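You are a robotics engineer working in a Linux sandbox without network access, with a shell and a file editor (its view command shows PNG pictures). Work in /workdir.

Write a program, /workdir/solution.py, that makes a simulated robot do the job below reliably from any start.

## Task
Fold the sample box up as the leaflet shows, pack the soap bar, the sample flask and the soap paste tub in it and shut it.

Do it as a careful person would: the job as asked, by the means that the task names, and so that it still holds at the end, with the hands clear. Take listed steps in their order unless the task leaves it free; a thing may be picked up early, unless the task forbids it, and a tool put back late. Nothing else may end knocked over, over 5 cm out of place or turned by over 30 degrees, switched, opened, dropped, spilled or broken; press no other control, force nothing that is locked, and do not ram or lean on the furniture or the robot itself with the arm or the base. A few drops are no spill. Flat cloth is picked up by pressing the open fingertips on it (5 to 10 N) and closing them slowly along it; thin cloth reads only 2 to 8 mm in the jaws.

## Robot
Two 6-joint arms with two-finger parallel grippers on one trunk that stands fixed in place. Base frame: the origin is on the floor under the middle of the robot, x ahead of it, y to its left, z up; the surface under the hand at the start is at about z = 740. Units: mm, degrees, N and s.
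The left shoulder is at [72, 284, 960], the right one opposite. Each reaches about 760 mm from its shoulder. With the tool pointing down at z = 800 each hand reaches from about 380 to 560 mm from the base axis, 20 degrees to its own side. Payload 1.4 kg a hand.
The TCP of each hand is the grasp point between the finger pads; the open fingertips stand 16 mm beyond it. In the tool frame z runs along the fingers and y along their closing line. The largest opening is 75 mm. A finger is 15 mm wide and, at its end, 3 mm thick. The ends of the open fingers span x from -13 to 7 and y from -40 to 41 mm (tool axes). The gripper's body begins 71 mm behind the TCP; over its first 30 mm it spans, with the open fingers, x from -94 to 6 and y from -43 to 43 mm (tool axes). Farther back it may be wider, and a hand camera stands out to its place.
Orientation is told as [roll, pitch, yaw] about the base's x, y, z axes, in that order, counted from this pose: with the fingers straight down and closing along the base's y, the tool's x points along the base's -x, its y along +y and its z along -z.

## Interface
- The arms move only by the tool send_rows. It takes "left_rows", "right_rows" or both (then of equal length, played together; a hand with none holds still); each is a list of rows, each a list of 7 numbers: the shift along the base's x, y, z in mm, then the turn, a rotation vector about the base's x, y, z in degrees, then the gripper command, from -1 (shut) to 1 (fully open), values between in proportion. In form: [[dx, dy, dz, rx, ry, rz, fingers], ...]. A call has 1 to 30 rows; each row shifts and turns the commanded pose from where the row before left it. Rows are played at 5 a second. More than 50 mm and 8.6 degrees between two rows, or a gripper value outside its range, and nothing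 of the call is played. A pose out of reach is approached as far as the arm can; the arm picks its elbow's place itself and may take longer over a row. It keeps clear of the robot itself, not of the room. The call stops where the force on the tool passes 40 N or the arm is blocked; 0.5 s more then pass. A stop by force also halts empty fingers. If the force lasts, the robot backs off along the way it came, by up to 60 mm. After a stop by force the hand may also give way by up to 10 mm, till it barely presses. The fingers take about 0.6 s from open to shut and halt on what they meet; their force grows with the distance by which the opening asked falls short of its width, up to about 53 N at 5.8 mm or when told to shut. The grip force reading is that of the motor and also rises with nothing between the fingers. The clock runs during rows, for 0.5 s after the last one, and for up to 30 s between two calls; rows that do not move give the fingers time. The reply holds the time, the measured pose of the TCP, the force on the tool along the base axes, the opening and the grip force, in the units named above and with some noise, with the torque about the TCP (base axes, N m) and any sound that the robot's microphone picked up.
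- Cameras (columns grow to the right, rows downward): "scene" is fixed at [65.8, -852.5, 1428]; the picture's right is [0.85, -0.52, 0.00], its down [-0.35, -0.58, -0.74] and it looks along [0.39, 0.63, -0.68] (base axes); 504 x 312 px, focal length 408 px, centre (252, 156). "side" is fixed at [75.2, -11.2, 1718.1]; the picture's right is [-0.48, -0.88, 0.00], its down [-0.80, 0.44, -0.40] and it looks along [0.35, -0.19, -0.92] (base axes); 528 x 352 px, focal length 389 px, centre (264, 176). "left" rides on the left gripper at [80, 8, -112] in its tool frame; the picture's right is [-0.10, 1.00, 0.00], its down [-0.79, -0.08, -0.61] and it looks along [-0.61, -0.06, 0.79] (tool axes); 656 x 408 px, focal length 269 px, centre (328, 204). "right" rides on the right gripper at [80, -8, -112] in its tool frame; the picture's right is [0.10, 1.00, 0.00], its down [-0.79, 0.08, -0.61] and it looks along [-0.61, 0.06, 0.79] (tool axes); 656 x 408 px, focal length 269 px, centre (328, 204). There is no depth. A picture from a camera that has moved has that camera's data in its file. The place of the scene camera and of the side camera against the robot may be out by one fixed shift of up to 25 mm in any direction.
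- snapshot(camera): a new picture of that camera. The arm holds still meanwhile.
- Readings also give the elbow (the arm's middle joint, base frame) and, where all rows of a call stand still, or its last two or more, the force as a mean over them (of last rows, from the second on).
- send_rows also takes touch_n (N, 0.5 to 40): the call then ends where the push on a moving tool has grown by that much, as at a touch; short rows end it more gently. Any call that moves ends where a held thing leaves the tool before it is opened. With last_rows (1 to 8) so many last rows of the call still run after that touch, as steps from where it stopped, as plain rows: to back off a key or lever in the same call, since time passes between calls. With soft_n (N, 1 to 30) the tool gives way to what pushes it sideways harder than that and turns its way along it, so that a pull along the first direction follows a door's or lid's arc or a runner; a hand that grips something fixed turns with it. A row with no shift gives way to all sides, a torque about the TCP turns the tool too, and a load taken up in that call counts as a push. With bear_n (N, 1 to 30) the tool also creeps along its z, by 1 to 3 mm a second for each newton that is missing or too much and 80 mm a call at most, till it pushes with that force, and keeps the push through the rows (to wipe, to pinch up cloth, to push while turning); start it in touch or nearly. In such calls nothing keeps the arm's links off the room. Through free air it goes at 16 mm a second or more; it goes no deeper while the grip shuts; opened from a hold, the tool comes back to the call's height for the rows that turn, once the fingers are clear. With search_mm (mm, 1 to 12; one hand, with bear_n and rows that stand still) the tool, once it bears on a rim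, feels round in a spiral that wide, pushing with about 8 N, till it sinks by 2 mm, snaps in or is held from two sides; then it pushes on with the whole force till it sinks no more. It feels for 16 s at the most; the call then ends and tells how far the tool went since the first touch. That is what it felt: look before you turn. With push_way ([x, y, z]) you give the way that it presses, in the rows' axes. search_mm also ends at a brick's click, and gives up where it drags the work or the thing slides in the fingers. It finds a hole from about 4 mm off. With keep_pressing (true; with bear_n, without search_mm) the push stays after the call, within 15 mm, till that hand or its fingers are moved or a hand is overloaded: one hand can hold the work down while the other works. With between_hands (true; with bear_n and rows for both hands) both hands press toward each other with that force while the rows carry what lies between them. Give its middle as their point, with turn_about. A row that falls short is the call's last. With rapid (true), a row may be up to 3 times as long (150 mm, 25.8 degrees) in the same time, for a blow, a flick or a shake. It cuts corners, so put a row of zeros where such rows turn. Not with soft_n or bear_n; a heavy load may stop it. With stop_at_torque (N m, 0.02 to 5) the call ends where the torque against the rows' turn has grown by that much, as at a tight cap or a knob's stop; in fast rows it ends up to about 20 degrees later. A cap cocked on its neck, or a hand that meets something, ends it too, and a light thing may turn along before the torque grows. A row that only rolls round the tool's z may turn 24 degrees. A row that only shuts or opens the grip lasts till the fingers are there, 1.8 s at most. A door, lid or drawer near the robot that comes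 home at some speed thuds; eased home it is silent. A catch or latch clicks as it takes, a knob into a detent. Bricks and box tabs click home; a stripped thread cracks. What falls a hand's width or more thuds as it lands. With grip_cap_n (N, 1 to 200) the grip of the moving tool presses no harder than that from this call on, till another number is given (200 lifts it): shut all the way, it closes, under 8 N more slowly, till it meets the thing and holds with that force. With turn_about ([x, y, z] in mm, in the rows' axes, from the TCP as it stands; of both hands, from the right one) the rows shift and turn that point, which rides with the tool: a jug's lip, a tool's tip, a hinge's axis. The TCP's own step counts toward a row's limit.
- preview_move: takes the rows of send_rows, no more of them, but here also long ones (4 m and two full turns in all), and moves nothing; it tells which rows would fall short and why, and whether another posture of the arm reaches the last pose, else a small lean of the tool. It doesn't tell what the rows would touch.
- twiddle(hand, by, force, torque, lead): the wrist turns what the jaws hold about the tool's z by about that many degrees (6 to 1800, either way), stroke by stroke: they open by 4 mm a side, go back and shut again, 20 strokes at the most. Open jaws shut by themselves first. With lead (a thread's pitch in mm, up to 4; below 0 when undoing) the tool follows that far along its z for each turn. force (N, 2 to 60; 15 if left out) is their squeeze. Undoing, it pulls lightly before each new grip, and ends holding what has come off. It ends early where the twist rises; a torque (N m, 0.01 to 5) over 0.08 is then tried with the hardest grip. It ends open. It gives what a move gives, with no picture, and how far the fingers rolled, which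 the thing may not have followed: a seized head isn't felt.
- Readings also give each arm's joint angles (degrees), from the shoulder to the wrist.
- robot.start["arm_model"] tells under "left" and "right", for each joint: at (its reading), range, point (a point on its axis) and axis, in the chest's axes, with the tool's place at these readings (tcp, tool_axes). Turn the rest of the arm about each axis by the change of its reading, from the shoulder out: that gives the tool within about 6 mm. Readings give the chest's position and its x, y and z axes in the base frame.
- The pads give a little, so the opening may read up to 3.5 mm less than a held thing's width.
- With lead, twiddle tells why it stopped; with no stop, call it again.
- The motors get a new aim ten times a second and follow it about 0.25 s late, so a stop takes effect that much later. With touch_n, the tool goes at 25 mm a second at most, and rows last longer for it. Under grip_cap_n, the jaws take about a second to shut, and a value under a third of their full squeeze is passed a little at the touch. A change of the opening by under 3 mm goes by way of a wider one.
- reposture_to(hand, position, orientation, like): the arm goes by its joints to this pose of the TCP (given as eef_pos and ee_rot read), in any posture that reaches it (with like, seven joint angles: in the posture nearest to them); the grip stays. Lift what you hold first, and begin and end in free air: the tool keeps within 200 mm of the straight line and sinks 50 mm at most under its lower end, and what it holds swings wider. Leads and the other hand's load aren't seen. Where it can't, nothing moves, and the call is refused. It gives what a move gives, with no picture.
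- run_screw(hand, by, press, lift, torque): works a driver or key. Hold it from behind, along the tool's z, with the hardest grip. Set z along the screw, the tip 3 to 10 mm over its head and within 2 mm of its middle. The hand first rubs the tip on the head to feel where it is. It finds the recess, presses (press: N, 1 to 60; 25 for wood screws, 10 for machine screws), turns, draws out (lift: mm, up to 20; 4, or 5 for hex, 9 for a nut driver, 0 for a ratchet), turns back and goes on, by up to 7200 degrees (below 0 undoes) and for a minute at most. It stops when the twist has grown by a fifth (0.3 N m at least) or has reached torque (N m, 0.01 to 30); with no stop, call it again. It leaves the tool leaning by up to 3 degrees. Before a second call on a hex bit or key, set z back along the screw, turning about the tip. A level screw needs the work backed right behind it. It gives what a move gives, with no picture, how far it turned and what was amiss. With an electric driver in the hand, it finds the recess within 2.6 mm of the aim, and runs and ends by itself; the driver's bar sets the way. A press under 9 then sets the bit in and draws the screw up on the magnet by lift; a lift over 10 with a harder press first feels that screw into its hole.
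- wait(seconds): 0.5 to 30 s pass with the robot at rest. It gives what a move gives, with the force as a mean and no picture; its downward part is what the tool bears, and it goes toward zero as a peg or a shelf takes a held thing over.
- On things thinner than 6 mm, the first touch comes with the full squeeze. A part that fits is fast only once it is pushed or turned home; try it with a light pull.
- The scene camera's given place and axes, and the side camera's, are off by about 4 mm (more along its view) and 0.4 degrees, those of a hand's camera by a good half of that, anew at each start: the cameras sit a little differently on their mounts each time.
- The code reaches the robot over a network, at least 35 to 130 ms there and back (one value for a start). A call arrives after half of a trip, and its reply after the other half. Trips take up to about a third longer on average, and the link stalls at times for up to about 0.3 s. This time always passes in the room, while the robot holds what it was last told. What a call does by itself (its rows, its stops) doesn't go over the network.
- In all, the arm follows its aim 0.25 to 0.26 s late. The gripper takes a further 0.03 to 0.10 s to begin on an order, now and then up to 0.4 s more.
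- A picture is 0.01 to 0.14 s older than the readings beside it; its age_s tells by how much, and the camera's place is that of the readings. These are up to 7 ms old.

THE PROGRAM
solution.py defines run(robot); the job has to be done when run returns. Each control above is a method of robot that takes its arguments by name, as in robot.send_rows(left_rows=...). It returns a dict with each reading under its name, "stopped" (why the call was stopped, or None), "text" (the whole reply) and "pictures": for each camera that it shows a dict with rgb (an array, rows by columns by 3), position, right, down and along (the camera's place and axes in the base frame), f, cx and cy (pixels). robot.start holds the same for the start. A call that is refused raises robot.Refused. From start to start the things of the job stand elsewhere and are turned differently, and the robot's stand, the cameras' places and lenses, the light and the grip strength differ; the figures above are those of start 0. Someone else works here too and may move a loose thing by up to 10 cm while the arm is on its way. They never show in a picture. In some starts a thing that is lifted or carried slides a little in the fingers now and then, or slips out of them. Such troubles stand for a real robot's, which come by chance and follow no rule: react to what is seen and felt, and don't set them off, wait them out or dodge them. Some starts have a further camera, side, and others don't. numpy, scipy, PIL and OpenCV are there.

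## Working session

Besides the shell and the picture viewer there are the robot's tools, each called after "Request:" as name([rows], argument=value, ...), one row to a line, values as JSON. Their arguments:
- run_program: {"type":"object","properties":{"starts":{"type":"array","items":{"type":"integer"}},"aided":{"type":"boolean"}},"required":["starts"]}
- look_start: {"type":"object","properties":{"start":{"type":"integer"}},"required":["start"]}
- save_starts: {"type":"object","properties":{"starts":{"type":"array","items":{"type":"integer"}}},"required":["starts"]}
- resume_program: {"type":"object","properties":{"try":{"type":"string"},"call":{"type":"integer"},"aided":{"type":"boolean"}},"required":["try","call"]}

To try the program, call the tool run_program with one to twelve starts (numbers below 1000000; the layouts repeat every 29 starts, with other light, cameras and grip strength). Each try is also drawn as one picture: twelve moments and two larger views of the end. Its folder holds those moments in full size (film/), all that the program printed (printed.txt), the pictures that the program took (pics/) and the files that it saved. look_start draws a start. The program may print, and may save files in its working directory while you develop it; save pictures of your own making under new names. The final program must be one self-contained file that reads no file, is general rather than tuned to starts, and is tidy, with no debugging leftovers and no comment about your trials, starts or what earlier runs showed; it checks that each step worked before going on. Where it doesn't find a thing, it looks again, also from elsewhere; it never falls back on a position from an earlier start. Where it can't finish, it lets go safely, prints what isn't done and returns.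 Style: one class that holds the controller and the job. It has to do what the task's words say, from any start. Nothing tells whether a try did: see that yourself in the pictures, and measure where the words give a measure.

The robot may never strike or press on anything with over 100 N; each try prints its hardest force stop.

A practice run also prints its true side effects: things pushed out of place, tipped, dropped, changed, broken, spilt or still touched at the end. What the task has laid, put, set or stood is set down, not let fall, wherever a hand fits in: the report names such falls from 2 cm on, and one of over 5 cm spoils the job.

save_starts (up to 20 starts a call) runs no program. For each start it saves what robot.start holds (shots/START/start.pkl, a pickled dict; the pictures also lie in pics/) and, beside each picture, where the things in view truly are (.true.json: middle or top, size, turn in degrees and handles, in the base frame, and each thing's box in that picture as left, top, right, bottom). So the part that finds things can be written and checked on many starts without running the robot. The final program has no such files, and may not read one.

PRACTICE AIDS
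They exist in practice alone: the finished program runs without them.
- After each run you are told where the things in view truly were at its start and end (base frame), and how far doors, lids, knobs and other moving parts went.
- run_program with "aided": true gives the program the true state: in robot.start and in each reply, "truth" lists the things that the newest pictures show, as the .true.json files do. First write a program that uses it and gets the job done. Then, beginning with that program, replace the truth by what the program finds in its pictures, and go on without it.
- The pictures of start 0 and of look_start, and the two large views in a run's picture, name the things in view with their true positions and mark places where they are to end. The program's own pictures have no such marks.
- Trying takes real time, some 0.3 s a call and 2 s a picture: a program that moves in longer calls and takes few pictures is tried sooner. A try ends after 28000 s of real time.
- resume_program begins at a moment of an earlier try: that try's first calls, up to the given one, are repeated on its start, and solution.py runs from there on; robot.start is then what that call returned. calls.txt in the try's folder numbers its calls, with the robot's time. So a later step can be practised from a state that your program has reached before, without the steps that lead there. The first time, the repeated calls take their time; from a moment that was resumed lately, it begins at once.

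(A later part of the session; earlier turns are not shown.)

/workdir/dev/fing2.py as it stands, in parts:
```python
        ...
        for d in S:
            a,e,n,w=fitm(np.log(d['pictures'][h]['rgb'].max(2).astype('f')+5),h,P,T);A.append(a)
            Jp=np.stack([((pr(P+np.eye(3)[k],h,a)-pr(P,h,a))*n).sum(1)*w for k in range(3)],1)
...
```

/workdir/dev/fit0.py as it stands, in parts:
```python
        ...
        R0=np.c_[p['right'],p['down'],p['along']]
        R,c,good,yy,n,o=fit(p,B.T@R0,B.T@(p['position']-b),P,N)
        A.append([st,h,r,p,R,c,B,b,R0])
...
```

```bash
cd /workdir; mkdir -p src; cat > src/00_head.py <<'E'
"""Folds the sample box, packs the three soap samples in it and shuts it."""
from types import SimpleNamespace

import cv2
import numpy as np
from scipy.optimize import least_squares
from scipy.spatial import cKDTree
from scipy.spatial.transform import Rotation

HANDS = ("left", "right")
SIGN = {"left": 1, "right": -1}
OTHER = {"left": "right", "right": "left"}
EX, EY, EZ = np.eye(3)
DOWN = np.diag([-1.0, 1.0, -1.0])
TABLE = 740.0
CARD = 2.8
TIP = 16.0
JOINT_RANGE = np.array([[-148, 173], [-88, 118], [2, 175], [-88, 88], [2, 178], [-118, 118]], float)

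# Half of the flat blank's outline, from the middle of its floor; the lid lies toward +y.
OUTLINE = np.array([
    (0, -183.2), (32.5, -183.2), (34.5, -186.2), (66.5, -186.2), (68.5, -183.2), (87, -183.2), (87, -138),
    (np.nan, np.nan), (93, -137), (129, -137), (138.5, -115), (138.5, -78.2), (140.5, -78.2), (140.5, 78.2),
    (138.5, 78.2), (138.5, 109), (128.7, 133.5), (93, 133.5), (np.nan, np.nan), (93.9, 137.9), (101.5, 142.7),
    (109, 150.7), (115, 159.3), (120.5, 169.5), (126, 183), (126, 261.4), (87, 276), (np.nan, np.nan),
    (80.4, 283.4), (71, 323.5), (0, 323.5)])
# Silhouette of one open finger as its hand's camera sees it, from the TCP in tool axes.
FINGER = np.array([
    (6, 61.4, -59.2), (6, 61.5, -51.7), (6, 52.1, -28.9), (6, 44.7, -11.2), (6, 40.1, 15), (6, 37.5, 15.6),
    (-5.2, 37.5, 16), (-19.1, 37.5, 0.2), (-35.7, 37.5, -25.2)])


def unit(v):
    v = np.asarray(v, float)
    return v / np.maximum(np.linalg.norm(v, axis=-1, keepdims=True), 1e-9)


def turn(axis, degrees):
    """Rotation matrix about a unit axis."""
    x, y, z = axis
    cross = np.array([[0, -z, y], [z, 0, -x], [-y, x, 0]])
    angle = np.radians(degrees)
    return np.eye(3) + np.sin(angle) * cross + (1 - np.cos(angle)) * cross @ cross


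def frame(rotation=np.eye(3), origin=(0, 0, 0)):
    pose = np.eye(4)
    pose[:3, :3], pose[:3, 3] = rotation, origin
    return pose


def shift(x, y, z):
    return frame(origin=(x, y, z))


def inverse(pose):
    return frame(pose[:3, :3].T, -pose[:3, :3].T @ pose[:3, 3])


def carry(pose, points):
    return np.asarray(points, float) @ pose[:3, :3].T + pose[:3, 3]


def gap(start, end):
    """Shift and rotation vector (degrees) that lead from one pose to another."""
    spin = Rotation.from_matrix(end[:3, :3] @ start[:3, :3].T).as_rotvec(degrees=True)
    return np.r_[end[:3, 3] - start[:3, 3], spin]


def nudge(pose, step):
    """The pose after a shift and a turn about its own origin."""
    angle = np.linalg.norm(step[3:])
    return frame(turn(unit(step[3:]), angle) @ pose[:3, :3], pose[:3, 3] + step[:3])


def on_table(x, y, yaw):
    return frame(turn(EZ, yaw), (x, y, TABLE))


def forward(hand, q):
    """Fingertip pose of an arm, with a point on each joint's axis and that axis."""
    side = SIGN[hand]
    point, rotation, points, axes = np.array([60.0, 300 * side, 960]), np.eye(3), [], []
    chain = ((-side * EZ, q[0], (20, 0, 0)), (EY, q[1], (0, 0, 264)), (EY, q[2] - 90, (245, 0, 60)),
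             (EY, q[3], (74, 0, 0)), (side * EZ, q[4] - 90, (0, 0, 0)), (-side * EX, q[5], (166.3 + TIP, 0, -44)))
    for axis, angle, link in chain:
        points.append(point)
        axes.append(rotation @ axis)
        rotation = rotation @ turn(axis, angle)
        point = point + rotation @ link
    return frame(rotation @ turn(EY, 90), point), np.array(points), np.array(axes)


def joints_for(hand, pose):
    """Joint angles for a fingertip pose; out of reach, the elbow comes out under its range."""
    side = SIGN[hand]
    wrist = carry(pose, (-44, 0, -166.3 - TIP)) - (60, 300 * side, 960)
    yaw = np.arctan2(wrist[1], wrist[0])
    local = turn(EZ, -np.degrees(yaw)) @ pose[:3, :3]
    pitch = (np.arctan2(-local[2, 2], local[0, 2]) + np.pi / 2) % (2 * np.pi) - np.pi / 2
    swing = np.arcsin(np.clip(local[1, 2], -1, 1))
    out, up = np.hypot(*wrist[:2]) - 20 - 74 * np.cos(pitch), wrist[2] + 74 * np.sin(pitch)
    upper, fore = 264.0, np.hypot(245, 60)
    cosine = (out ** 2 + up ** 2 - upper ** 2 - fore ** 2) / (2 * upper * fore)
    bend = np.arccos(max(cosine, -1)) if cosine < 1 else -np.arccosh(cosine)
    shoulder = np.arctan2(out, up) - np.arctan2(fore * np.sin(bend), upper + fore * np.cos(bend))
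    elbow = bend + np.arctan2(60, 245)
    rest = (turn(EY, np.degrees(pitch)) @ turn(EZ, np.degrees(swing))).T @ local
    return np.degrees([-side * yaw, shoulder, elbow, pitch - shoulder - elbow + np.pi / 2,
                       np.pi / 2 + side * swing, -side * np.arctan2(rest[2, 1], rest[1, 1])])


def leeway(q):
    """Degrees left to the nearest joint limit or to the stretched elbow."""
    return min((q - JOINT_RANGE[:, 0]).min(), (JOINT_RANGE[:, 1] - q).min(), (q[2] - 24) / 2)


def weight_torque(hand, q):
    """Rough torque of the arm's own weight on each joint, in N m."""
    pose, points, axes = forward(hand, q)
    centres = np.array([(points[1] + points[2]) / 2, (points[2] + points[3]) / 2, points[4],
                        points[4] + 70 * pose[:3, 2]])
    weights = np.array([13.7, 9.8, 7.8, 6.9])
    torque = np.zeros(6)
    for j in range(1, 5):
        lever = weights[j - 1:] @ (centres[j - 1:] - points[j]) / 1000
        torque[j] = lever[0] * axes[j, 1] - lever[1] * axes[j, 0]
    return torque


def project(view, camera, points):
    """Pixels of points as a camera at the given pose sees them."""
    local = (points - camera[:3, 3]) @ camera[:3, :3]
    return local[..., :2] / np.maximum(local[..., 2:], 1) * view["f"] + (view["cx"] - 0.5, view["cy"] - 0.5)


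def unproject(view, camera, pixels, height):
    """Points at a height that the pixels show."""
    flat = (np.asarray(pixels, float) - (view["cx"] - 0.5, view["cy"] - 0.5)) / view["f"]
    rays = flat @ camera[:3, :2].T + camera[:3, 2]
    return camera[:3, 3] + rays * (height - camera[2, 3]) / np.minimum(rays[..., 2:], -1e-3)


def sample(image, pixels, outside=np.nan):
    grid = np.asarray(pixels, np.float32).reshape(-1, pixels.shape[-2], 2)
    values = cv2.remap(image, grid, None, cv2.INTER_LINEAR, borderValue=(outside,) * 3)
    return values.reshape(pixels.shape[:-1] + image.shape[2:])


def outline_points(spacing):
    """Points along the flat blank's upper edge, with their outward normals."""
    points, normals = [], []
    for a, b in zip(OUTLINE, OUTLINE[1:]):
        length = np.linalg.norm(b - a)
        if length > 6:
            way, count = (b - a) / length, max(1, int(length / spacing))
            for along in (np.arange(count) + 0.5) / count * (length - 2) + 1:
                points.append((*(a + along * way), CARD))
                normals.append((way[1], -way[0], 0))
    mirror = np.array([-1, 1, 1])
    return np.r_[points, points * mirror], np.r_[normals, normals * mirror]


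class BoxPacker:
    """The controller of both arms and the job that they do."""

E
cat > src/10_motion.py <<'E'
    def __init__(self, robot):
        self.robot = robot
        self.reading = robot.start
        self.box = None
        self.sightings = []
        self.arms = {}
        for hand in HANDS:
            side = SIGN[hand]
            right = unit((-0.0975 * side, 0.9952, 0))
            down = unit(np.cross((-0.6091, -0.0597 * side, 0.7908), right))
            q = self.read_joints(hand)
            self.arms[hand] = SimpleNamespace(
                sent=self.read_pose(hand), aim=q, width=self.reading[hand + "_width"], way=np.zeros(6),
                trim=np.zeros(6), friction=np.array([0.35, 1.3, 0.85, 0.8, 0.8, 0.8]), last=q, play=np.zeros(6),
                error=np.zeros(16),
                mount=frame(np.c_[right, down, np.cross(right, down)], (79.6, 7.8 * side, -112.1 - TIP)))

    # ---- the arms

    def read_pose(self, hand):
        rotation = Rotation.from_euler("xyz", self.reading[hand + "_ee_rot"], degrees=True).as_matrix()
        return frame(rotation @ DOWN, self.reading[hand + "_eef_pos"])

    def read_joints(self, hand):
        return joints_for(hand, self.read_pose(hand) @ shift(0, 0, TIP))

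    @staticmethod
    def error_terms(hand, q, play):
        """How an arm's zero errors, give under weight and play enter its true joint angles."""
        load = weight_torque(hand, q) - (0, 9, 5, 0, 0, 0)
        return np.c_[np.eye(6), np.diag(load)[:, 1:5], -np.diag(play)]

    def true_joints(self, hand):
        arm, q = self.arms[hand], self.read_joints(hand)
        return q + self.error_terms(hand, q, arm.play) @ arm.error

    def tip(self, hand):
        """Where the fingertips truly are."""
        return forward(hand, self.true_joints(hand))[0]

    def aim(self, hand):
        """Where the fingertips were last sent."""
        return forward(hand, self.arms[hand].aim)[0]

    def row(self, hand, q, width):
        """The row that brings the true joints to q, leading each joint by its friction."""
        arm = self.arms[hand]
        arm.way = np.clip(arm.way + (q - arm.aim) / 0.2, -1, 1)
        arm.aim, arm.width = q, width
        motor = q - self.error_terms(hand, q - arm.error[:6], arm.way) @ arm.error + arm.friction * arm.way + arm.trim
        motor = np.clip(motor, JOINT_RANGE[:, 0] + (1, 1, 18, 1, 1, 1), JOINT_RANGE[:, 1] - 1)
        pose = forward(hand, motor)[0] @ shift(0, 0, -TIP)
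        step = gap(arm.sent, pose)
        step /= max(1, np.linalg.norm(step[:3]) / 49.5, np.linalg.norm(step[3:]) / 8.5)
        arm.sent = nudge(arm.sent, step)
        return [*map(float, step), float(np.clip(width / 37.5 - 1, -1, 1))]

    def play(self, tracks, **options):
        """Plays lists of (joints, opening), one entry a row, for one hand or both together."""
        count = max(map(len, tracks.values()))
        for first in range(0, count, 30):
            rows = {hand + "_rows": [self.row(hand, *track[min(i, len(track) - 1)])
                                     for i in range(first, min(first + 30, count))]
                    for hand, track in tracks.items()}
            self.note(self.robot.send_rows(**rows, **options))

    def note(self, reading):
        self.reading = reading
        for hand, arm in self.arms.items():
            q = self.read_joints(hand)
            moved = np.abs(q - arm.last) > 0.15
            arm.play = np.clip(arm.play + moved * (q - arm.last) / 0.2, -1, 1)
            arm.last = np.where(moved, q, arm.last)

    def track(self, hand, poses, width=None, speed=60):
        """Rows along straight lines through fingertip poses, at a speed in mm a second."""
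        width = self.arms[hand].width if width is None else width
        poses = [self.aim(hand), *poses]
        steps = [gap(a, b) for a, b in zip(poses, poses[1:])]
        times = np.cumsum([0] + [max(np.linalg.norm(s[:3]) * 5 / speed, np.linalg.norm(s[3:]) / 6, 1e-3) for s in steps])
        rows = []
        for t in np.linspace(0, times[-1], int(np.ceil(times[-1])) + 1)[1:]:
            i = min(np.searchsorted(times, t) - 1, len(steps) - 1)
            rows.append((joints_for(hand, nudge(poses[i], steps[i] * (t - times[i]) / (times[i + 1] - times[i]))), width))
        return rows

    def move(self, hand, *poses, width=None, speed=60, **options):
        self.play({hand: self.track(hand, poses, width, speed)}, **options)

    def swing(self, goals, width=None):
        """Takes one hand or both to fingertip poses by turning all joints evenly."""
        tracks = {}
        for hand, pose in goals.items():
            arm, q = self.arms[hand], joints_for(hand, pose)
            fine = [forward(hand, part)[0] for part in np.linspace(arm.aim, q, 6)]
            steps = np.array([gap(a, b) for a, b in zip(fine, fine[1:])])
            count = 5 * max(np.linalg.norm(steps[:, :3], axis=1).max() / 36, np.linalg.norm(steps[:, 3:], axis=1).max() / 7.5)
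            tracks[hand] = [(part, arm.width if width is None else width)
                            for part in [*np.linspace(arm.aim, q, int(count) + 2)[1:], q]]
        self.play(tracks)

    def grip(self, hand, width, **options):
        self.play({hand: [(self.arms[hand].aim, width)]}, **options)

    def settle(self, hand, within=1.0, tries=3):
        """Trims the command, in free air, till the fingertips rest on their aim."""
        arm = self.arms[hand]
        for _ in range(tries):
            if np.linalg.norm(gap(self.tip(hand), self.aim(hand))[:3]) < within:
                break
            miss = arm.aim - self.true_joints(hand)
            arm.trim = np.clip(arm.trim + miss, -3, 3)
            arm.way = np.where(np.abs(miss) > 0.15, np.sign(miss), arm.way)
            self.play({hand: [(arm.aim, arm.width)] * 2})

E
cat > src/20_calib.py <<'E'
    # ---- the cameras

    def look(self, camera):
        """A new picture, with the camera's pose as well as it is known."""
        view = dict(self.robot.snapshot(camera=camera)["pictures"][camera])
        view["image"] = view["rgb"].astype(np.float32)
        if camera in HANDS:
            view["pose"] = self.tip(camera) @ self.arms[camera].mount
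        else:
            view["pose"] = frame(np.c_[view["right"], view["down"], view["along"]], view["position"])
        return view

    def find_mount(self, hand, views):
        """Finds how a camera sits on its hand from the silhouettes of the open fingers."""
        shade = np.log(np.max([view["rgb"].max(2) for view in views], 0).astype(np.float32) + 5)
        ends = [(a * (1, side, 1), b * (1, side, 1), side) for side in (1, -1) for a, b in zip(FINGER, FINGER[1:])]
        points = np.array([a + (b - a) * t - TIP * EZ for a, b, _ in ends for t in np.linspace(0.2, 0.8, 6)])
        ways = np.repeat([unit(b - a) * side for a, b, side in ends], 6, 0)
        mount = self.arms[hand].mount

        def pixels(step, where=points):
            return project(views[0], nudge(mount, step), where)

        normals = unit(pixels(np.zeros(6), points + ways) - pixels(np.zeros(6)))[:, ::-1] * (-1, 1)
        trials = np.c_[np.mgrid[-8:9, -7:8, -8:9].reshape(3, -1).T, np.zeros((17 * 15 * 17, 3))]
        spots = project(views[0], mount, points - trials[:, None, :3])
        contrast = sample(shade, spots + 2 * normals, 0) - sample(shade, spots - 2 * normals, 0)
        step = trials[np.clip(contrast, -0.4, 0.4).sum(1).argmax()]
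        across = np.arange(-3, 3.1, 0.5)
        for _ in range(3):
            values = np.exp(sample(shade, pixels(step)[:, None] + across[:, None] * normals[:, None], 0))
            rise = np.clip(np.diff(values), 1e-3, None) ** 2
            found = pixels(step) + normals * (rise @ (across[1:] - 0.25) / rise.sum(1))[:, None]
            trust = np.clip((values[:, -1] / values[:, 0] - 1.2) * 2, 0, 1)
            step = least_squares(lambda s: np.r_[trust * ((pixels(s) - found) * normals).sum(1), s / (3, 3, 3, .1, .1, .1)],
                                 step, loss="soft_l1", f_scale=0.5).x
        self.arms[hand].mount = nudge(mount, step)

    @staticmethod
    def card_edges(view):
        """Pixels where pale card borders on the green mat, with normals toward the mat."""
        image = cv2.GaussianBlur(view["image"], (0, 0), 0.7)
        red = image[..., 0]
        slope = np.dstack([cv2.Sobel(red, -1, 1, 0), cv2.Sobel(red, -1, 0, 1)]) / 8
        steep = np.linalg.norm(slope, axis=2)
        rows, columns = np.nonzero(steep > 4)
        pixels, normals = np.c_[columns, rows][:32000].astype(float), -unit(slope[rows, columns])[:32000]
        before, here, after = sample(steep, pixels + np.array([-1, 0, 1])[:, None, None] * normals)
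        inner, outer = sample(image, pixels + np.array([-3.5, 4.5])[:, None, None] * normals)
        keep = ((here >= before) & (here > after) & (inner[:, 0] > 1.35 * outer[:, 0]) & (inner.max(1) < 1.3 * inner.min(1))
                & (outer[:, 1] * inner[:, 0] > 1.17 * outer[:, 0] * inner[:, 1])
                & (outer[:, 1] * inner[:, 2] > 1.05 * outer[:, 2] * inner[:, 1]))
        peak = 0.5 * (before - after)[keep] / (before - 2 * here + after)[keep]
        return pixels[keep] + peak[:, None] * normals[keep], normals[keep]

    def fit_blank(self, view, guess, reach):
        """A camera's pose against the flat blank, searched within a reach (mm) of the guess.

        Gives the pose, its information matrix and the length of the outline that was seen.
        """
        pixels, normals = self.card_edges(view)
        if len(pixels) < 60:
            return guess, np.zeros((6, 6)), 0
        pixels, normals = pixels[::len(pixels) // 900 + 1], normals[::len(pixels) // 900 + 1]
        points, outward = outline_points(1.5)
        tree = cKDTree(np.c_[points[:, :2], 25 * outward[:, :2]])

        def laid(camera):
            spots = unproject(view, camera, pixels, CARD)[:, :2]
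            along = unproject(view, camera, pixels + normals[:, ::-1] * (1, -1), CARD)[:, :2] - spots
            return spots, unit(along)[:, ::-1] * (1, -1)

        def refine(camera, gates):
            for gate in gates:
                spots, ways = laid(camera)
                nearest = tree.query(np.c_[spots, 25 * ways])[1]
                close = ((np.linalg.norm(spots - points[nearest, :2], axis=1) < gate)
                         & ((ways * outward[nearest, :2]).sum(1) > 0.9))
                if close.sum() < 30:
                    return camera, np.zeros((6, 6)), 0
                edge, out = points[nearest[close]], outward[nearest[close]]
                edge[:, 2] -= 0.8 * CARD * (((camera[:3, 3] - edge) * out).sum(1) > 0)
                across = unit(project(view, camera, edge + np.cross(EZ, out)) - project(view, camera, edge))[:, ::-1] * (1, -1)

                def misfit(step):
                    moved = nudge(camera, step)
                    return np.r_[((project(view, moved, edge) - pixels[close]) * across).sum(1),
                                 gap(guess, moved) * gate / (60, 60, 60, 15, 15, 15)]

                result = least_squares(misfit, np.zeros(6), loss="cauchy", f_scale=gate / 3, max_nfev=8)
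                camera = nudge(camera, result.x)
            seen = 6 * len(np.unique(nearest[close][np.abs(result.fun[:-6]) < 1] // 4))
            return camera, result.jac[:-6].T @ result.jac[:-6] * 40 / close.sum(), seen

        spots, ways = (part[::4] for part in laid(guess))
        centre = np.r_[np.median(spots, 0), 0]
        offsets = np.mgrid[-reach:reach + 1:6, -reach:reach + 1:6].reshape(2, -1).T
        starts = []
        for yaw in np.arange(-(reach // 18), reach // 18 + 1) * 3:
            spin = shift(*centre) @ frame(turn(EZ, yaw)) @ shift(*-centre)
            trial = spots @ spin[:2, :2].T + spin[:2, 3] + offsets[:, None]
            facing = np.broadcast_to(25 * ways @ spin[:2, :2].T, trial.shape)
            cost = np.minimum(tree.query(np.dstack([trial, facing]), distance_upper_bound=16)[0], 16).mean(1)
            starts.append((cost.min(), shift(*offsets[cost.argmin()], 0) @ spin @ guess))
        starts = [guess] + [pose for _, pose in sorted(starts, key=lambda start: start[0])[:3]]
        return max((refine(pose, (22, 14, 9, 5, 3, 2)) for pose in starts), key=lambda fit: fit[2])

    def sight_blank(self, hand, view, reach):
        """Adds a hand camera's sight of the flat blank to the calibration."""
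        arm, q = self.arms[hand], self.read_joints(hand)
        camera, information, seen = self.fit_blank(view, inverse(self.box) @ self.tip(hand) @ arm.mount, reach)
        if seen < 250:
            return False
        spread = np.linalg.inv(information + 1e-6 * np.eye(6)) + np.diag([0.7, 0.7, 0.7, 0.15, 0.15, 0.15]) ** 2
        self.sightings.append(SimpleNamespace(
            hand=hand, q=q, terms=self.error_terms(hand, q, arm.play), camera=camera, place=self.place,
            weight=np.linalg.cholesky(np.linalg.inv(spread)).T))
        self.calibrate()
        return True

    def calibrate(self):
        """Fits both arms' joint errors and the blank's places to all sightings."""
        usual = np.r_[np.zeros(6), 0.08, 0.2, 0.4, 0.4, np.full(6, 0.1)]
        scatter = np.r_[1, 2, 2, 3, 2, 2, 0.1, 0.2, 0.4, 0.4, np.full(6, 0.08)]

        def misfit(x):
            errors, places = dict(zip(HANDS, x[:32].reshape(2, 16))), x[32:].reshape(-1, 3)
            parts = [(errors[hand] - usual) / scatter for hand in HANDS]
            for s in self.sightings:
                camera = forward(s.hand, s.q + s.terms @ errors[s.hand])[0] @ self.arms[s.hand].mount
                parts.append(s.weight @ gap(s.camera, inverse(on_table(*places[s.place])) @ camera))
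            return np.concatenate([*parts, (x[32:] - np.ravel(self.places)) / 100])

        start = np.concatenate([self.arms[hand].error for hand in HANDS] + list(self.places))
        self.fit = least_squares(misfit, start, loss="soft_l1", f_scale=2, max_nfev=12)
        x = self.fit.x
        for hand, error in zip(HANDS, x[:32].reshape(2, 16)):
            before = self.true_joints(hand)
            self.arms[hand].error = error
            self.arms[hand].aim = self.arms[hand].aim + self.true_joints(hand) - before
        self.places = list(x[32:].reshape(-1, 3))
        self.box = on_table(*self.places[self.place])

E
cat > dev/devtail.py <<'E'

import pickle, time, os
np.set_printoptions(precision=1, suppress=True, linewidth=200)
SH={'inner wall':'iw','wall top':'wt','front wall':'fw','back wall':'bw','lid':'lid','lid flap':'flap','left side':'Ls','right side':'Rs','left front ear':'Lfe','right front ear':'Rfe','left back ear':'Lbe','right back ear':'Rbe','left lid wing':'Lw','right lid wing':'Rw'}
class Link:
    def __init__(s, robot, owner): s.r=robot; s.o=owner; s.start=robot.start; s.Refused=robot.Refused
    def __getattr__(s, name):
        def call(**k):
            s.o.calls+=1
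            r=getattr(s.r,name)(**k)
            if 'truth' in r:
                s.o.seen=r['truth']
                for t in r['truth']: s.o.T[t['name'].replace('sample box ','')]=t
            return r
        return call
class Dev(BoxPacker):
    def __init__(s, robot, state=None):
        s.calls=0; s.T={}; s.seen=robot.start.get('truth',[])
        for t in s.seen: s.T[t['name'].replace('sample box ','')]=t
        if state: s.__dict__.update(pickle.loads(state)); s.robot=Link(robot,s)
        else: super().__init__(Link(robot,s))
        s.log=open('log.txt','w')
    def p(s,*a): print(*a,file=s.log,flush=True)
    def mark(s,name):
        pickle.dump({k:v for k,v in s.__dict__.items() if k not in('robot','log','fit')},open(f'state_{name}.pkl','wb'))
        s.p('MARK',name,'call',s.calls)
    def truth(s):
        o=[]
        for t in s.seen:
            n=t['name'].replace('sample box ','')
            if n in SH and abs(t['now'])>0.5: o.append('%s=%g'%(SH[n],t['now']))
            if t['name']=='sample box': o.append('box(%d %d %d y%d t%d)'%(*t['centre'],t['yaw'],t['tilt']))
        return ' '.join(sorted(o))
    def true_place(s):
        b=s.T['sample box'];return np.array([*b['centre'][:2],b['yaw']])
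    def play(s,tracks,**k):
        for h,t in tracks.items():
            m=min(leeway(q) for q,_ in t)
            if m<2: s.p('!! leeway',h,round(m),min((q for q,_ in t),key=leeway))
        try: return super().play(tracks,**k)
        finally:
            r=s.reading;B=inverse(s.box) if s.box is not None else np.eye(4)
            extra=[l for l in r['text'].split('\n') if not l.startswith(('left_','right_','chest','clock','left joints','right joints')) and 'mean' not in l]
            s.p(s.calls,r['clock'],*['%s aim%s e%s F%s w%.0f'%(h[0].upper(),(B@s.aim(h))[:3,3].round().astype(int),gap(B@s.aim(h),B@s.tip(h))[:3],(B[:3,:3]@r[h+'_ft_force']).round().astype(int),r[h+'_width']) for h in tracks],r['stopped'] or '',*extra,s.truth())
    def look(s,camera):
        v=super().look(camera)
        pickle.dump(dict({k:x for k,x in v.items() if k!='image'},T=s.T,seen=s.seen,box=s.box,arms=s.arms,reading={k:x for k,x in s.reading.items() if k!='pictures'}),open('v%03d_%s.pkl'%(s.calls,camera),'wb'))
        s.p(s.calls,'look',camera,s.truth())
        return v
    def fit_blank(s,view,guess,reach):
        t=time.process_time();o=super().fit_blank(view,guess,reach);s.p('  fit_blank seen',o[2],gap(guess,o[0]),'%.1fs'%(time.process_time()-t));return o
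    def calibrate(s):
        super().calibrate();s.p('  calib',s.places[s.place],'rms %.2f'%s.fit.fun.std(),*[s.arms[h].error[:6] for h in HANDS])
E
cat > dev/build.py <<'E'
import sys,glob,base64,zlib,pickle
src=''.join(open(f).read() for f in sorted(glob.glob('/workdir/src/[0-8]*.py')))
if len(sys.argv)>1:
    src+=open('/workdir/dev/devtail.py').read()
    st=None
    if len(sys.argv)>2:
        d=pickle.load(open(f'/workdir/runs/{sys.argv[2]}/state_{sys.argv[3]}.pkl','rb'));d['reading'].pop('pictures',None)
        print('resume call',d['calls']);st=base64.b64encode(zlib.compress(pickle.dumps(d)))
    src+='\nimport base64,zlib\nSTATE=%s\n'%('zlib.decompress(base64.b64decode(%r))'%st if st else None)
    src+=open(f'/workdir/dev/{sys.argv[1]}.py').read()
else: src+=open('/workdir/src/90_run.py').read()
open('/workdir/solution.py','w').write(src)
compile(src,'solution.py','exec')
E
cat > dev/e3.py <<'E'
def tool(p,yaw,pitch=0,roll=0): return frame(turn(EZ,yaw)@turn(EY,pitch)@turn(EX,roll)@DOWN,p)
HOME={'left':tool([290,330,960],0),'right':tool([290,-380,960],0)}
def calib(c):
    c.places=[c.true_place()];c.place=0;c.box=on_table(*c.places[0])
    c.swing(HOME)
    for h in HANDS:
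        first=True
        for (u,v,z),dy,pi,ro in (((0,40,170),0,10,0),((0,40,120),50,5,0),((0,40,120),-50,5,0),((30,-60,70),0,-10,20),((-30,120,70),0,-10,-20)):
            p=carry(c.box,(u,v,z));az=np.degrees(np.arctan2(p[1]-300*SIGN[h],p[0]-60))
            while leeway(joints_for(h,tool(p,az+dy,pi,ro)))<8 and pi>-40: pi-=5
            c.swing({h:tool(p,az+dy,pi,ro)});c.grip(h,75)
            view=c.look(h)
            if first: c.find_mount(h,[view,c.robot.start['pictures'][h]]);c.p('mount',c.arms[h].mount[:3,3])
            c.sight_blank(h,view,54 if first else 18);first=False
            c.settle(h)
        c.swing({h:HOME[h]})
    c.mark('cal')
def run(robot):
    c=Dev(robot);calib(c)
E
python3 dev/build.py e3; python3 - <<'E'
import sys,glob;sys.path.insert(0,'/workdir')
from solution import *
TR=pickle.load(open('dev/true.pkl','rb'))
class R: start=pickle.load(open('shots/7/start.pkl','rb'))
c=BoxPacker(R)
c.find_mount('left',[R.start['pictures']['left']]);print(c.arms['left'].mount[:3,3])
for f in sorted(glob.glob('runs/006_start7/s*.pkl'))[:22:2]:
    v,=pickle.load(open(f,'rb'))['pictures'].values();v['image']=v['rgb'].astype('f')
    g=inverse(on_table(*TR[7][:3]))@frame(np.c_[v['right'],v['down'],v['along']],v['position'])
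    t=time.time();cam,I,seen=c.fit_blank(v,g,54);print(seen,gap(g,cam),np.sqrt(np.diag(np.linalg.inv(I+1e-6*np.eye(6)))),round(time.time()-t,1))
E
```

```text
[  76.     8.5 -122.1]
438 [11.7 -6.  -0.1  5.4 -0.5  2.8] [3.1 1.9 4.  0.8 1.1 0.3] 0.3
684 [ 10.3 -15.2 -10.7   6.5  -1.9   3.3] [4.4 3.8 1.4 0.4 0.7 0.3] 0.3
396 [ 8.9 -1.8 -2.3  5.6  0.5  2.6] [4.4 9.5 9.7 1.8 0.8 0.2] 0.3
402 [  4.5 -28.1   9.2   9.   -0.4   3.5] [4.1 8.2 4.4 1.3 0.7 0.4] 0.3
516 [18.3 -7.5 -4.6  5.  -1.3  2.5] [3.2 0.9 1.3 0.2 0.6 0.2] 0.3
306 [10.1 -2.1  2.6  7.  -0.4  2.5] [7.5 3.  4.7 0.8 0.9 1. ] 0.2
390 [12.6 -4.5  2.5  6.7 -1.   3.2] [ 6.6  0.8 10.3  1.4  0.3  0.9] 0.3
444 [  2.3 -11.1  -0.4   5.2  -2.6   2.6] [5.4 5.4 3.3 1.  0.8 0.4] 0.3
288 [11.7  2.  -6.   6.5 -0.2  2.7] [1.6 2.2 2.9 0.5 0.3 0.3] 0.3
444 [18.2 -6.2 -3.   4.9 -0.6  2.4] [4.3 2.7 1.6 0.5 0.5 0.6] 0.3
318 [ -8.1 -14.7  -0.8   6.3  -3.4   2.8] [12.1  3.1  3.6  0.5  2.   0.3] 0.3
```

```bash
cd /workdir; sed -i 's/\* 40 \/ close.sum()/* 300 \/ close.sum()/' src/20_calib.py; python3 dev/build.py e3
```

```text
(no output)
```

Request:
run_program(starts=[7], aided=true)

```text
start 7: the program ran to its end; ended at 76 s after 60 calls; force stops 0; side effects: none; picture: runs/007_start7/film.png
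truly, at the start (base frame, mm): sample box middle [360.0, 25.0, 741.0], turned 54.0 degrees; soap bar middle [569.0, -195.0, 751.0], turned 43.0 degrees; sample box inside top [359.0, 26.0, 743.0], turned 54.0 degrees; sample flask middle [681.0, -124.0, 750.0], turned -165.0 degrees; soap paste tub middle [586.0, -77.0, 750.0], turned 100.0 degrees; sample box back wall middle [274.0, 87.0, 741.0], turned to -0.0 degrees (shut 90.0, open 0.0); sample box lid middle [192.0, 146.0, 741.0], turned to 0.0 degrees (shut 90.0, open 0.0); sample box left front ear middle [379.0, -132.0, 741.0], turned to -0.0 degrees (shut 90.0, open 0.0); sample box left back ear middle [206.0, -7.0, 741.0], turned to 0.0 degrees (shut 90.0, open 0.0); sample box right back ear middle [343.0, 181.0, 741.0], turned to 0.0 degrees (shut 90.0, open 0.0); sample box left lid wing middle [128.0, 63.0, 741.0], turned to 0.0 degrees (shut 90.0, open 0.0); sample box right lid wing middle [252.0, 234.0, 741.0], turned to 0.0 degrees (shut 90.0, open 0.0); sample box left side middle [292.0, -69.0, 741.0], turned to 0.0 degrees (shut 90.0, open 0.0); sample box right side middle [428.0, 119.0, 741.0], turned to 0.0 degrees (shut 90.0, open 0.0); sample box lid flap middle [114.0, 203.0, 741.0], turned to 0.0 degrees (shut 90.0, open 0.0); sample box front wall middle [446.0, -38.0, 741.0], turned to -0.0 degrees (shut 90.0, open 0.0)
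truly, at the end (base frame, mm): sample box middle [360.0, 25.0, 741.0], turned 54.0 degrees; soap bar middle [569.0, -195.0, 751.0], turned 43.0 degrees; sample box inside top [359.0, 26.0, 743.0], turned 54.0 degrees; sample flask middle [681.0, -124.0, 750.0], turned -165.0 degrees; soap paste tub middle [586.0, -77.0, 750.0], turned 100.0 degrees; box folding leaflet middle [533.0, 297.0, 873.0], turned -44.0 degrees; sample box right lid wing middle [252.0, 234.0, 741.0], turned to 0.0 degrees (shut 90.0, open 0.0); sample box right back ear middle [343.0, 181.0, 741.0], turned to 0.0 degrees (shut 90.0, open 0.0); sample box lid middle [192.0, 146.0, 741.0], turned to 0.0 degrees (shut 90.0, open 0.0); sample box right side middle [428.0, 119.0, 741.0], turned to 0.0 degrees (shut 90.0, open 0.0); sample box lid flap middle [114.0, 203.0, 741.0], turned to 0.0 degrees (shut 90.0, open 0.0); sample box back wall middle [274.0, 87.0, 741.0], turned to -0.0 degrees (shut 90.0, open 0.0); sample box left front ear middle [379.0, -132.0, 741.0], turned to -0.0 degrees (shut 90.0, open 0.0); sample box left side middle [292.0, -69.0, 741.0], turned to 0.0 degrees (shut 90.0, open 0.0); sample box left lid wing middle [128.0, 63.0, 741.0], turned to 0.0 degrees (shut 90.0, open 0.0); sample box right front ear middle [515.0, 55.0, 741.0], turned to -0.0 degrees (shut 90.0, open 0.0)
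truly, parts that move: sample box back wall turns from 90 (shut) to 0 (open) degrees: -0 at the start, -0 to -0 on the way, -0 at the end; sample box lid turns from 90 (shut) to 0 (open) degrees: 0 at the start, 0 to 0 on the way, 0 at the end; sample box left front ear turns from 90 (shut) to 0 (open) degrees: -0 at the start, -0 to -0 on the way, -0 at the end; sample box left back ear turns from 90 (shut) to 0 (open) degrees: 0 at the start, 0 to 0 on the way, 0 at the end; sample box right back ear turns from 90 (shut) to 0 (open) degrees: 0 at the start, 0 to 0 on the way, 0 at the end; sample box left lid wing turns from 90 (shut) to 0 (open) degrees: 0 at the start, 0 to 0 on the way, 0 at the end; sample box right lid wing turns from 90 (shut) to 0 (open) degrees: 0 at the start, 0 to 0 on the way, 0 at the end; sample box left side turns from 90 (shut) to 0 (open) degrees: 0 at the start, 0 to 0 on the way, 0 at the end
```

```bash
cd /workdir; cat runs/007_start7/log.txt | sed 's/box(.*)//'
```

```text
1 2.4 L aim[206 236 220] e[-1.8 -1.5 -1.7] F[ 2 -3  1] w75 R aim[-369 -181  220] e[-0.8  0.5  1.7] F[ 2 -3  1] w75  
2 5.2 L aim[  0  40 170] e[-6.2 -2.  -4.2] F[ 1  7 -1] w75  
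3 6.0 L aim[  0  40 170] e[-6.2 -1.7 -4.1] F[ 1  6 -1] w75  
4 look left 
mount [  76.1    8.5 -122.2]
  fit_blank seen 468 [10.4 -5.3  5.4  5.5 -1.6  2.7] 0.3s
  calib [357.6  26.4  53.6] rms 0.78 [-1.9  2.3 -1.8  4.6  0.9  0.5] [ 0. -0. -0.  0.  0. -0.]
5 7.5 L aim[ 17  49 168] e[ 5.7  1.4 -2.9] F[-1 -7  0] w75  
6 8.4 L aim[ 17  49 168] e[1.8 1.  0.7] F[ 1 -1 -2] w75  
7 9.4 L aim[ 17  49 168] e[-0.8 -1.4  1.3] F[ 0 -3 -1] w75  
8 11.7 L aim[  0  40 120] e[-2.4  0.1  2.8] F[-1 -5  0] w75  
9 12.4 L aim[  0  40 120] e[-2.6 -0.7  3.2] F[-1 -6  0] w75  
10 look left 
  fit_blank seen 558 [-5.5 -3.7  1.3  1.1 -0.6  0.1] 0.2s
  calib [340.5  26.2  50.9] rms 0.33 [-0.   0.5  1.1  4.3  1.1 -0.3] [-0.  0.  0. -0. -0.  0.]
11 14.0 L aim[ -2  40 120] e[-0.8  1.2 -0.9] F[1 0 1] w75  
12 15.0 L aim[ -2  40 120] e[ 0.8 -1.7  2.7] F[ 0  6 -1] w75  
13 16.0 L aim[ -2  40 120] e[ 0.5  2.1 -1.2] F[-1  1  2] w75  
14 19.6 L aim[  0  40 120] e[ 1.4  1.  -1.6] F[-1 -4  0] w75  
15 20.4 L aim[  0  40 120] e[ 1.8  0.7 -1.5] F[-1 -6 -1] w75  
16 look left 
  fit_blank seen 342 [ 6.8  3.3 -2.3  0.1  1.  -0. ] 0.2s
  calib [335.2  26.7  53.6] rms 0.58 [-0.  -0.9  3.4  3.3  0.4  2.3] [ 0.  0.  0.  0. -0. -0.]
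17 21.9 L aim[  3  44 119] e[-0.5  0.7 -0.5] F[-1 -4  0] w75  
18 24.3 L aim[ 30 -60  70] e[-2.6  0.7  2.2] F[1 6 1] w75  
19 25.0 L aim[ 30 -60  70] e[-2.5  0.6  2.2] F[1 7 0] w75  
20 look left 
  fit_blank seen 396 [-0.8 -0.8  1.9  0.1  0.  -0.1] 0.2s
  calib [333.7  28.5  53.6] rms 0.58 [ 0.  -1.3  4.1  3.1  0.4  2.4] [ 0. -0.  0.  0. -0. -0.]
21 26.4 L aim[ 29 -60  71] e[0.7 0.3 1.7] F[1 7 0] w75  
22 27.4 L aim[ 29 -60  71] e[-0.8 -0.2 -0. ] F[0 4 1] w75  
23 29.6 L aim[-30 120  70] e[-0.2 -1.6 -3. ] F[-1 -4 -1] w75  
24 30.4 L aim[-30 120  70] e[-0.8 -2.5 -2.9] F[-1 -5 -1] w75  
25 look left 
  fit_blank seen 204 [ 4.8 -6.   4.1  0.8  0.4 -0.5] 0.2s
26 31.7 L aim[-30 120  70] e[0.5 0.8 0.4] F[-2 -4 -2] w75  
27 32.7 L aim[-30 120  70] e[ 1.1  0.7 -0.7] F[-2  4  0] w75  
28 33.7 L aim[-30 120  70] e[ 0.5 -0.6  0.1] F[0 3 0] w75  
29 36.2 L aim[217 214 220] e[-1.8  0.5  4.7] F[ 0 -1 -1] w75  
30 40.2 R aim[  0  40 170] e[2.1 5.1 0.1] F[-7 -1 -2] w75  
31 41.0 R aim[  0  40 170] e[2.5 4.9 0.4] F[-8 -1 -3] w75  
32 look right 
mount [  79.1   -7.3 -125.7]
  fit_blank seen 624 [-14.2  19.4  -1.2  -2.    1.4  -0.3] 0.2s
  calib [338.7  32.2  54.5] rms 0.68 [-0.9 -1.1  3.8  3.2  0.4  2.3] [ 2.4 -1.2  3.  -0.2  2.   1.7]
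33 42.7 R aim[-17  54 166] e[-3.6 -4.9 -1. ] F[2 0 1] w75  
34 43.7 R aim[-17  54 166] e[-1.9  1.3 -0.3] F[5 0 1] w75  
35 44.7 R aim[-17  54 166] e[-1.2 -1.5 -0.3] F[2 0 0] w75  
36 46.9 R aim[  0  40 120] e[ 3.  -2.   3.4] F[-3 -1  0] w75  
37 47.6 R aim[  0  40 120] e[ 3.2 -2.2  3.4] F[-3 -1  0] w75  
38 look right 
  fit_blank seen 504 [ 2.2 -1.6  0.1  0.   0.5 -0.4] 0.2s
  calib [342.   33.7  55. ] rms 0.69 [-1.4 -0.8  3.2  3.4  0.4  2.3] [ 2.1 -0.2  1.3  0.6  2.   1.2]
39 49.0 R aim[  0  40 119] e[-0.5  0.2 -1.7] F[-7  0  0] w75  
40 50.0 R aim[  0  40 119] e[-1.   0.3 -1. ] F[ 2  0 -1] w75  
41 51.0 R aim[  0  40 119] e[-0.9 -0.4 -1.3] F[ 0  0 -1] w75  
42 54.6 R aim[  0  40 120] e[-1.3  0.1 -2.4] F[ 1  0 -1] w75  
43 55.4 R aim[  0  40 120] e[-1.   0.3 -2.3] F[ 1 -1 -1] w75  
44 look right 
  fit_blank seen 612 [-9.5 -1.2 -0.4 -0.1 -1.3 -0.1] 0.2s
  calib [348.   37.8  56.3] rms 0.87 [-2.5 -0.4  2.7  3.6  0.4  2.6] [ 1.9  0.5  0.1  0.7  2.1 -0.3]
45 56.9 R aim[ -3  39 121] e[ 3.  -2.1  4.7] F[ 0  0 -2] w75  
46 57.9 R aim[ -3  39 121] e[-1.4  1.5  0.8] F[ 5 -2  0] w75  
47 58.8 R aim[ -3  39 121] e[-1.8  0.2 -1.6] F[ 0 -1  0] w75  
48 61.2 R aim[ 30 -60  70] e[-0.6 -2.4 -3.1] F[-1  2  1] w75  
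49 62.0 R aim[ 30 -60  70] e[-0.1 -2.4 -3.3] F[-1  1  2] w75  
50 look right 
  fit_blank seen 618 [ 4.5 -0.5  1.4  0.6 -0.   0.3] 0.2s
  calib [343.7  35.6  55.3] rms 0.92 [-1.8 -0.8  3.3  3.4  0.4  2.3] [ 2.1 -0.1  1.3  0.4  2.   0.8]
51 63.5 R aim[ 34 -58  72] e[ 0.9  1.6 -2.1] F[ 1 -1 -1] w75  
52 64.5 R aim[ 34 -58  72] e[-0.3 -0.2 -2.5] F[ 5 -3  0] w75  
53 65.5 R aim[ 34 -58  72] e[-0.8 -0.2 -3.2] F[ 4 -1  0] w75  
54 67.7 R aim[-30 120  70] e[-2.4  2.5 -0.1] F[ 5  1 -1] w75  
55 68.5 R aim[-30 120  70] e[-1.7  2.5 -0.5] F[5 2 0] w75  
56 look right 
  fit_blank seen 534 [ 3.3 -0.2 -2.6 -0.7  0.7 -0.3] 0.2s
  calib [345.1  33.8  55.7] rms 1.04 [-1.8 -0.3  2.5  3.7  0.4  2.6] [1.8 0.6 0.7 0.9 2.  0.2]
57 70.0 R aim[-29 119  68] e[ 0.7 -2.4  1.8] F[-6 -1  0] w75  
58 70.8 R aim[-29 119  68] e[ 0.6 -2.5  1.9] F[-6 -1 -1] w75  right hand out of reach, approached as far as the arm can: row 1 (row 1: the arm would meet the robot's body; short by 13.0 mm and 2.0 degrees) 
59 71.8 R aim[-29 119  68] e[ 0.4 -2.6  2.3] F[-6 -3  0] w75  
60 76.2 R aim[-373 -188  220] e[  4.6 -17.3   6.4] F[ 1 -3  2] w75  
MARK cal call 60
```

```bash
cd /workdir; cat > dev/a4.py <<'E'
import sys,glob;sys.path.insert(0,'/workdir')
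from solution import *
np.set_printoptions(precision=2)
TR=pickle.load(open('dev/true.pkl','rb'))
if not os.path.exists('tmp/a4.pkl'):
  O={}
  for st in (7,5):
    class R: start=pickle.load(open(f'shots/{st}/start.pkl','rb'))
    c=BoxPacker(R);D=[d for d in pickle.load(open(f'runs/006_start{st}/D.pkl','rb')) if d[3]==1]
    V=[list(pickle.load(open(f,'rb'))['pictures'].values())[0] for f in sorted(glob.glob(f'runs/006_start{st}/s*.pkl'))]
    for h in HANDS:
        c.find_mount(h,[v for v,d in zip(V,D) if d[0]==h][:4]);O[st,h]=[];B=on_table(*TR[st][:3])
        for v,d in zip(V,D):
            if d[0]!=h: continue
            v['image']=v['rgb'].astype('f');c.reading=d[2];q=c.read_joints(h)
            cam,I,seen=c.fit_blank(v,inverse(B)@c.tip(h)@c.arms[h].mount,54)
            way=np.tanh((joints_for(h,frame(d[1][1],d[1][0])@shift(0,0,16))-q)/.3)
            if seen>330: O[st,h].append((q,way,cam,I,B,c.arms[h].mount))
  pickle.dump(O,open('tmp/a4.pkl','wb'))
O=pickle.load(open('tmp/a4.pkl','rb'))
G={'off':[3]*6,'flex':[.3,.3,.6,.6],'play':[.2]*6,'wrot':[4]*3,'trot':[4]*3,'base':[20]*3,'tsh':[10]*3,'gain':[1]*6,'brot':[3]*3}
for key,L in O.items():
  h=key[1];print(key,len(L))
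  for extra in ([],['wrot'],['trot'],['base'],['tsh'],['gain'],['brot','base']):
    ks=['off','flex','play']+extra;sig=np.concatenate([G[k] for k in ks])
    T=[BoxPacker.error_terms(h,l[0],l[1]) for l in L];W=[np.linalg.cholesky(np.linalg.inv(np.linalg.inv(l[3]+1e-6*np.eye(6))+np.diag([.5,.5,.5,.1,.1,.1])**2)).T for l in L]
    def f(x):
        P={k:np.zeros(len(G[k])) for k in G};i=0
        for k in ks: P[k]=x[i:i+len(G[k])];i+=len(G[k])
        o=[x/sig]
        for (q,way,cam,I,B,m),t,w in zip(L,T,W):
            p=nudge(np.eye(4),np.r_[0,0,0,P['brot']])@shift(-350,0,-800)@forward(h,q+t@x[:16]+P['gain']*(q-[0,30,90,50,90,0])/57)[0]
            p=nudge(shift(350,0,800)@p,np.r_[P['base'],P['wrot']])@nudge(np.eye(4),np.r_[P['tsh'],P['trot']])
            o.append(w@gap(cam,inverse(B)@p@m))
        return np.concatenate(o)
    r=least_squares(f,0*sig,loss='soft_l1',f_scale=2,max_nfev=20);print(' ',extra,'%.0f'%r.cost,r.x[:6],r.x[16:],r.x[6:16] if extra==['base'] else '')
E
python3 dev/a4.py
```

```text
(7, 'left') 14
  [] 260 [-2.16  2.97 -2.75  5.21  0.32  0.35] [] 
  ['wrot'] 202 [-2.73  2.74 -2.52  4.92 -0.33  3.13] [ 1.07  0.07 -3.23] 
  ['trot'] 258 [-2.17  3.   -2.83  5.24  0.16 -0.07] [-0.21 -0.11 -0.43] 
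  ['base'] 106 [ 0.03 -0.03  0.65  5.27  0.28  2.68] [22.99  1.4  -4.59] [ 0.04 -0.04  0.94 -0.17  0.21  0.23  0.11 -0.    0.17  0.02]
  ['tsh'] 256 [-2.12  2.45 -2.9   5.69  0.38  0.38] [-0.19  0.18  4.21] 
  ['gain'] 239 [-1.21  2.94 -2.75  5.1   0.27  0.25] [-1.55 -0.03  0.15  0.71  1.41  0.16] 
  ['brot', 'base'] 82 [-0.98  0.45  0.53  5.3  -0.71  2.93] [ 0.74 -0.93 -1.12 20.36 -0.85 -2.54] 
(7, 'right') 21
  [] 138 [-0.29  0.71  0.11  0.84  2.07 -0.17] [] 
  ['wrot'] 128 [-0.43  0.78 -0.02  1.04  1.89  0.51] [-0.17 -0.21  0.81] 
  ['trot'] 132 [-0.24  0.91 -0.22  1.13  2.09 -0.75] [-0.05 -0.17  0.65] 
  ['base'] 98 [ 0.61 -1.05  1.81  0.98  2.19  0.71] [ 9.51  1.01 -3.91] [ 0.1   0.17  0.35  0.43  0.23  0.15 -0.02  0.03  0.11  0.07]
  ['tsh'] 120 [-0.2   0.14  0.67  0.76  2.06 -0.11] [-2.09 -0.28  1.69] 
  ['gain'] 133 [ 0.13  0.73  0.05  0.88  2.08 -0.15] [-0.48 -0.8   0.12  0.05 -0.03 -0.07] 
  ['brot', 'base'] 80 [ 0.02 -0.45  1.93  0.94  1.48  1.01] [-0.   -1.02  0.77 10.13  3.82  1.02] 
(5, 'left') 22
  [] 188 [ 0.08  0.57 -0.19  0.6   1.42  2.09] [] 
  ['wrot'] 171 [-0.19  0.84 -0.78  1.12  0.71  2.38] [ 0.4  -0.73 -0.36] 
  ['trot'] 142 [-0.16  0.62 -0.37  0.64  0.87  2.96] [-0.59 -0.29  1.02] 
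  ['base'] 185 [ 0.23 -0.57  0.36  1.03  1.45  2.23] [ 2.71 -0.83 -5.3 ] [ 0.05  0.23  0.3   0.59  0.21  0.13 -0.01 -0.02  0.17  0.06]
  ['tsh'] 183 [ 0.    0.61 -0.46  0.78  1.39  2.02] [ 0.67 -0.84  0.52] 
  ['gain'] 180 [ 0.31  0.65 -0.27  0.6   1.44  2.08] [-0.3  -0.3  -0.35 -0.26 -0.36  0.22] 
  ['brot', 'base'] 154 [-0.05  1.18 -0.04  0.92  0.75  2.44] [-0.16 -1.4  -0.28  4.04 -1.37  4.61] 
(5, 'right') 22
  [] 188 [ 0.83 -3.05  4.3  -4.6   0.63  0.6 ] [] 
  ['wrot'] 141 [ 0.83 -1.98  2.24 -2.62  0.4  -0.08] [ 0.6  -1.15 -0.73] 
  ['trot'] 182 [ 0.91 -2.92  4.   -4.34  0.86  0.42] [-0.27 -0.14  0.26] 
  ['base'] 97 [ 0.06 -3.03  1.6  -2.32  0.53 -0.14] [ -7.43   3.34 -10.88] [ 0.27 -0.24  0.86  0.92  0.19  0.04  0.01  0.09  0.07  0.15]
  ['tsh'] 176 [ 0.9  -3.55  3.98 -3.99  0.68  0.67] [ 0.63 -0.09  4.36] 
  ['gain'] 158 [ 0.74 -2.53  3.96 -4.81  0.64  0.62] [ 0.17 -1.43 -1.62 -0.49 -0.55 -0.05] 
  ['brot', 'base'] 95 [ 0.43 -2.26  1.43 -2.38  0.55 -0.12] [ 0.28 -0.42 -0.35 -4.94  1.79 -6.54] 
```

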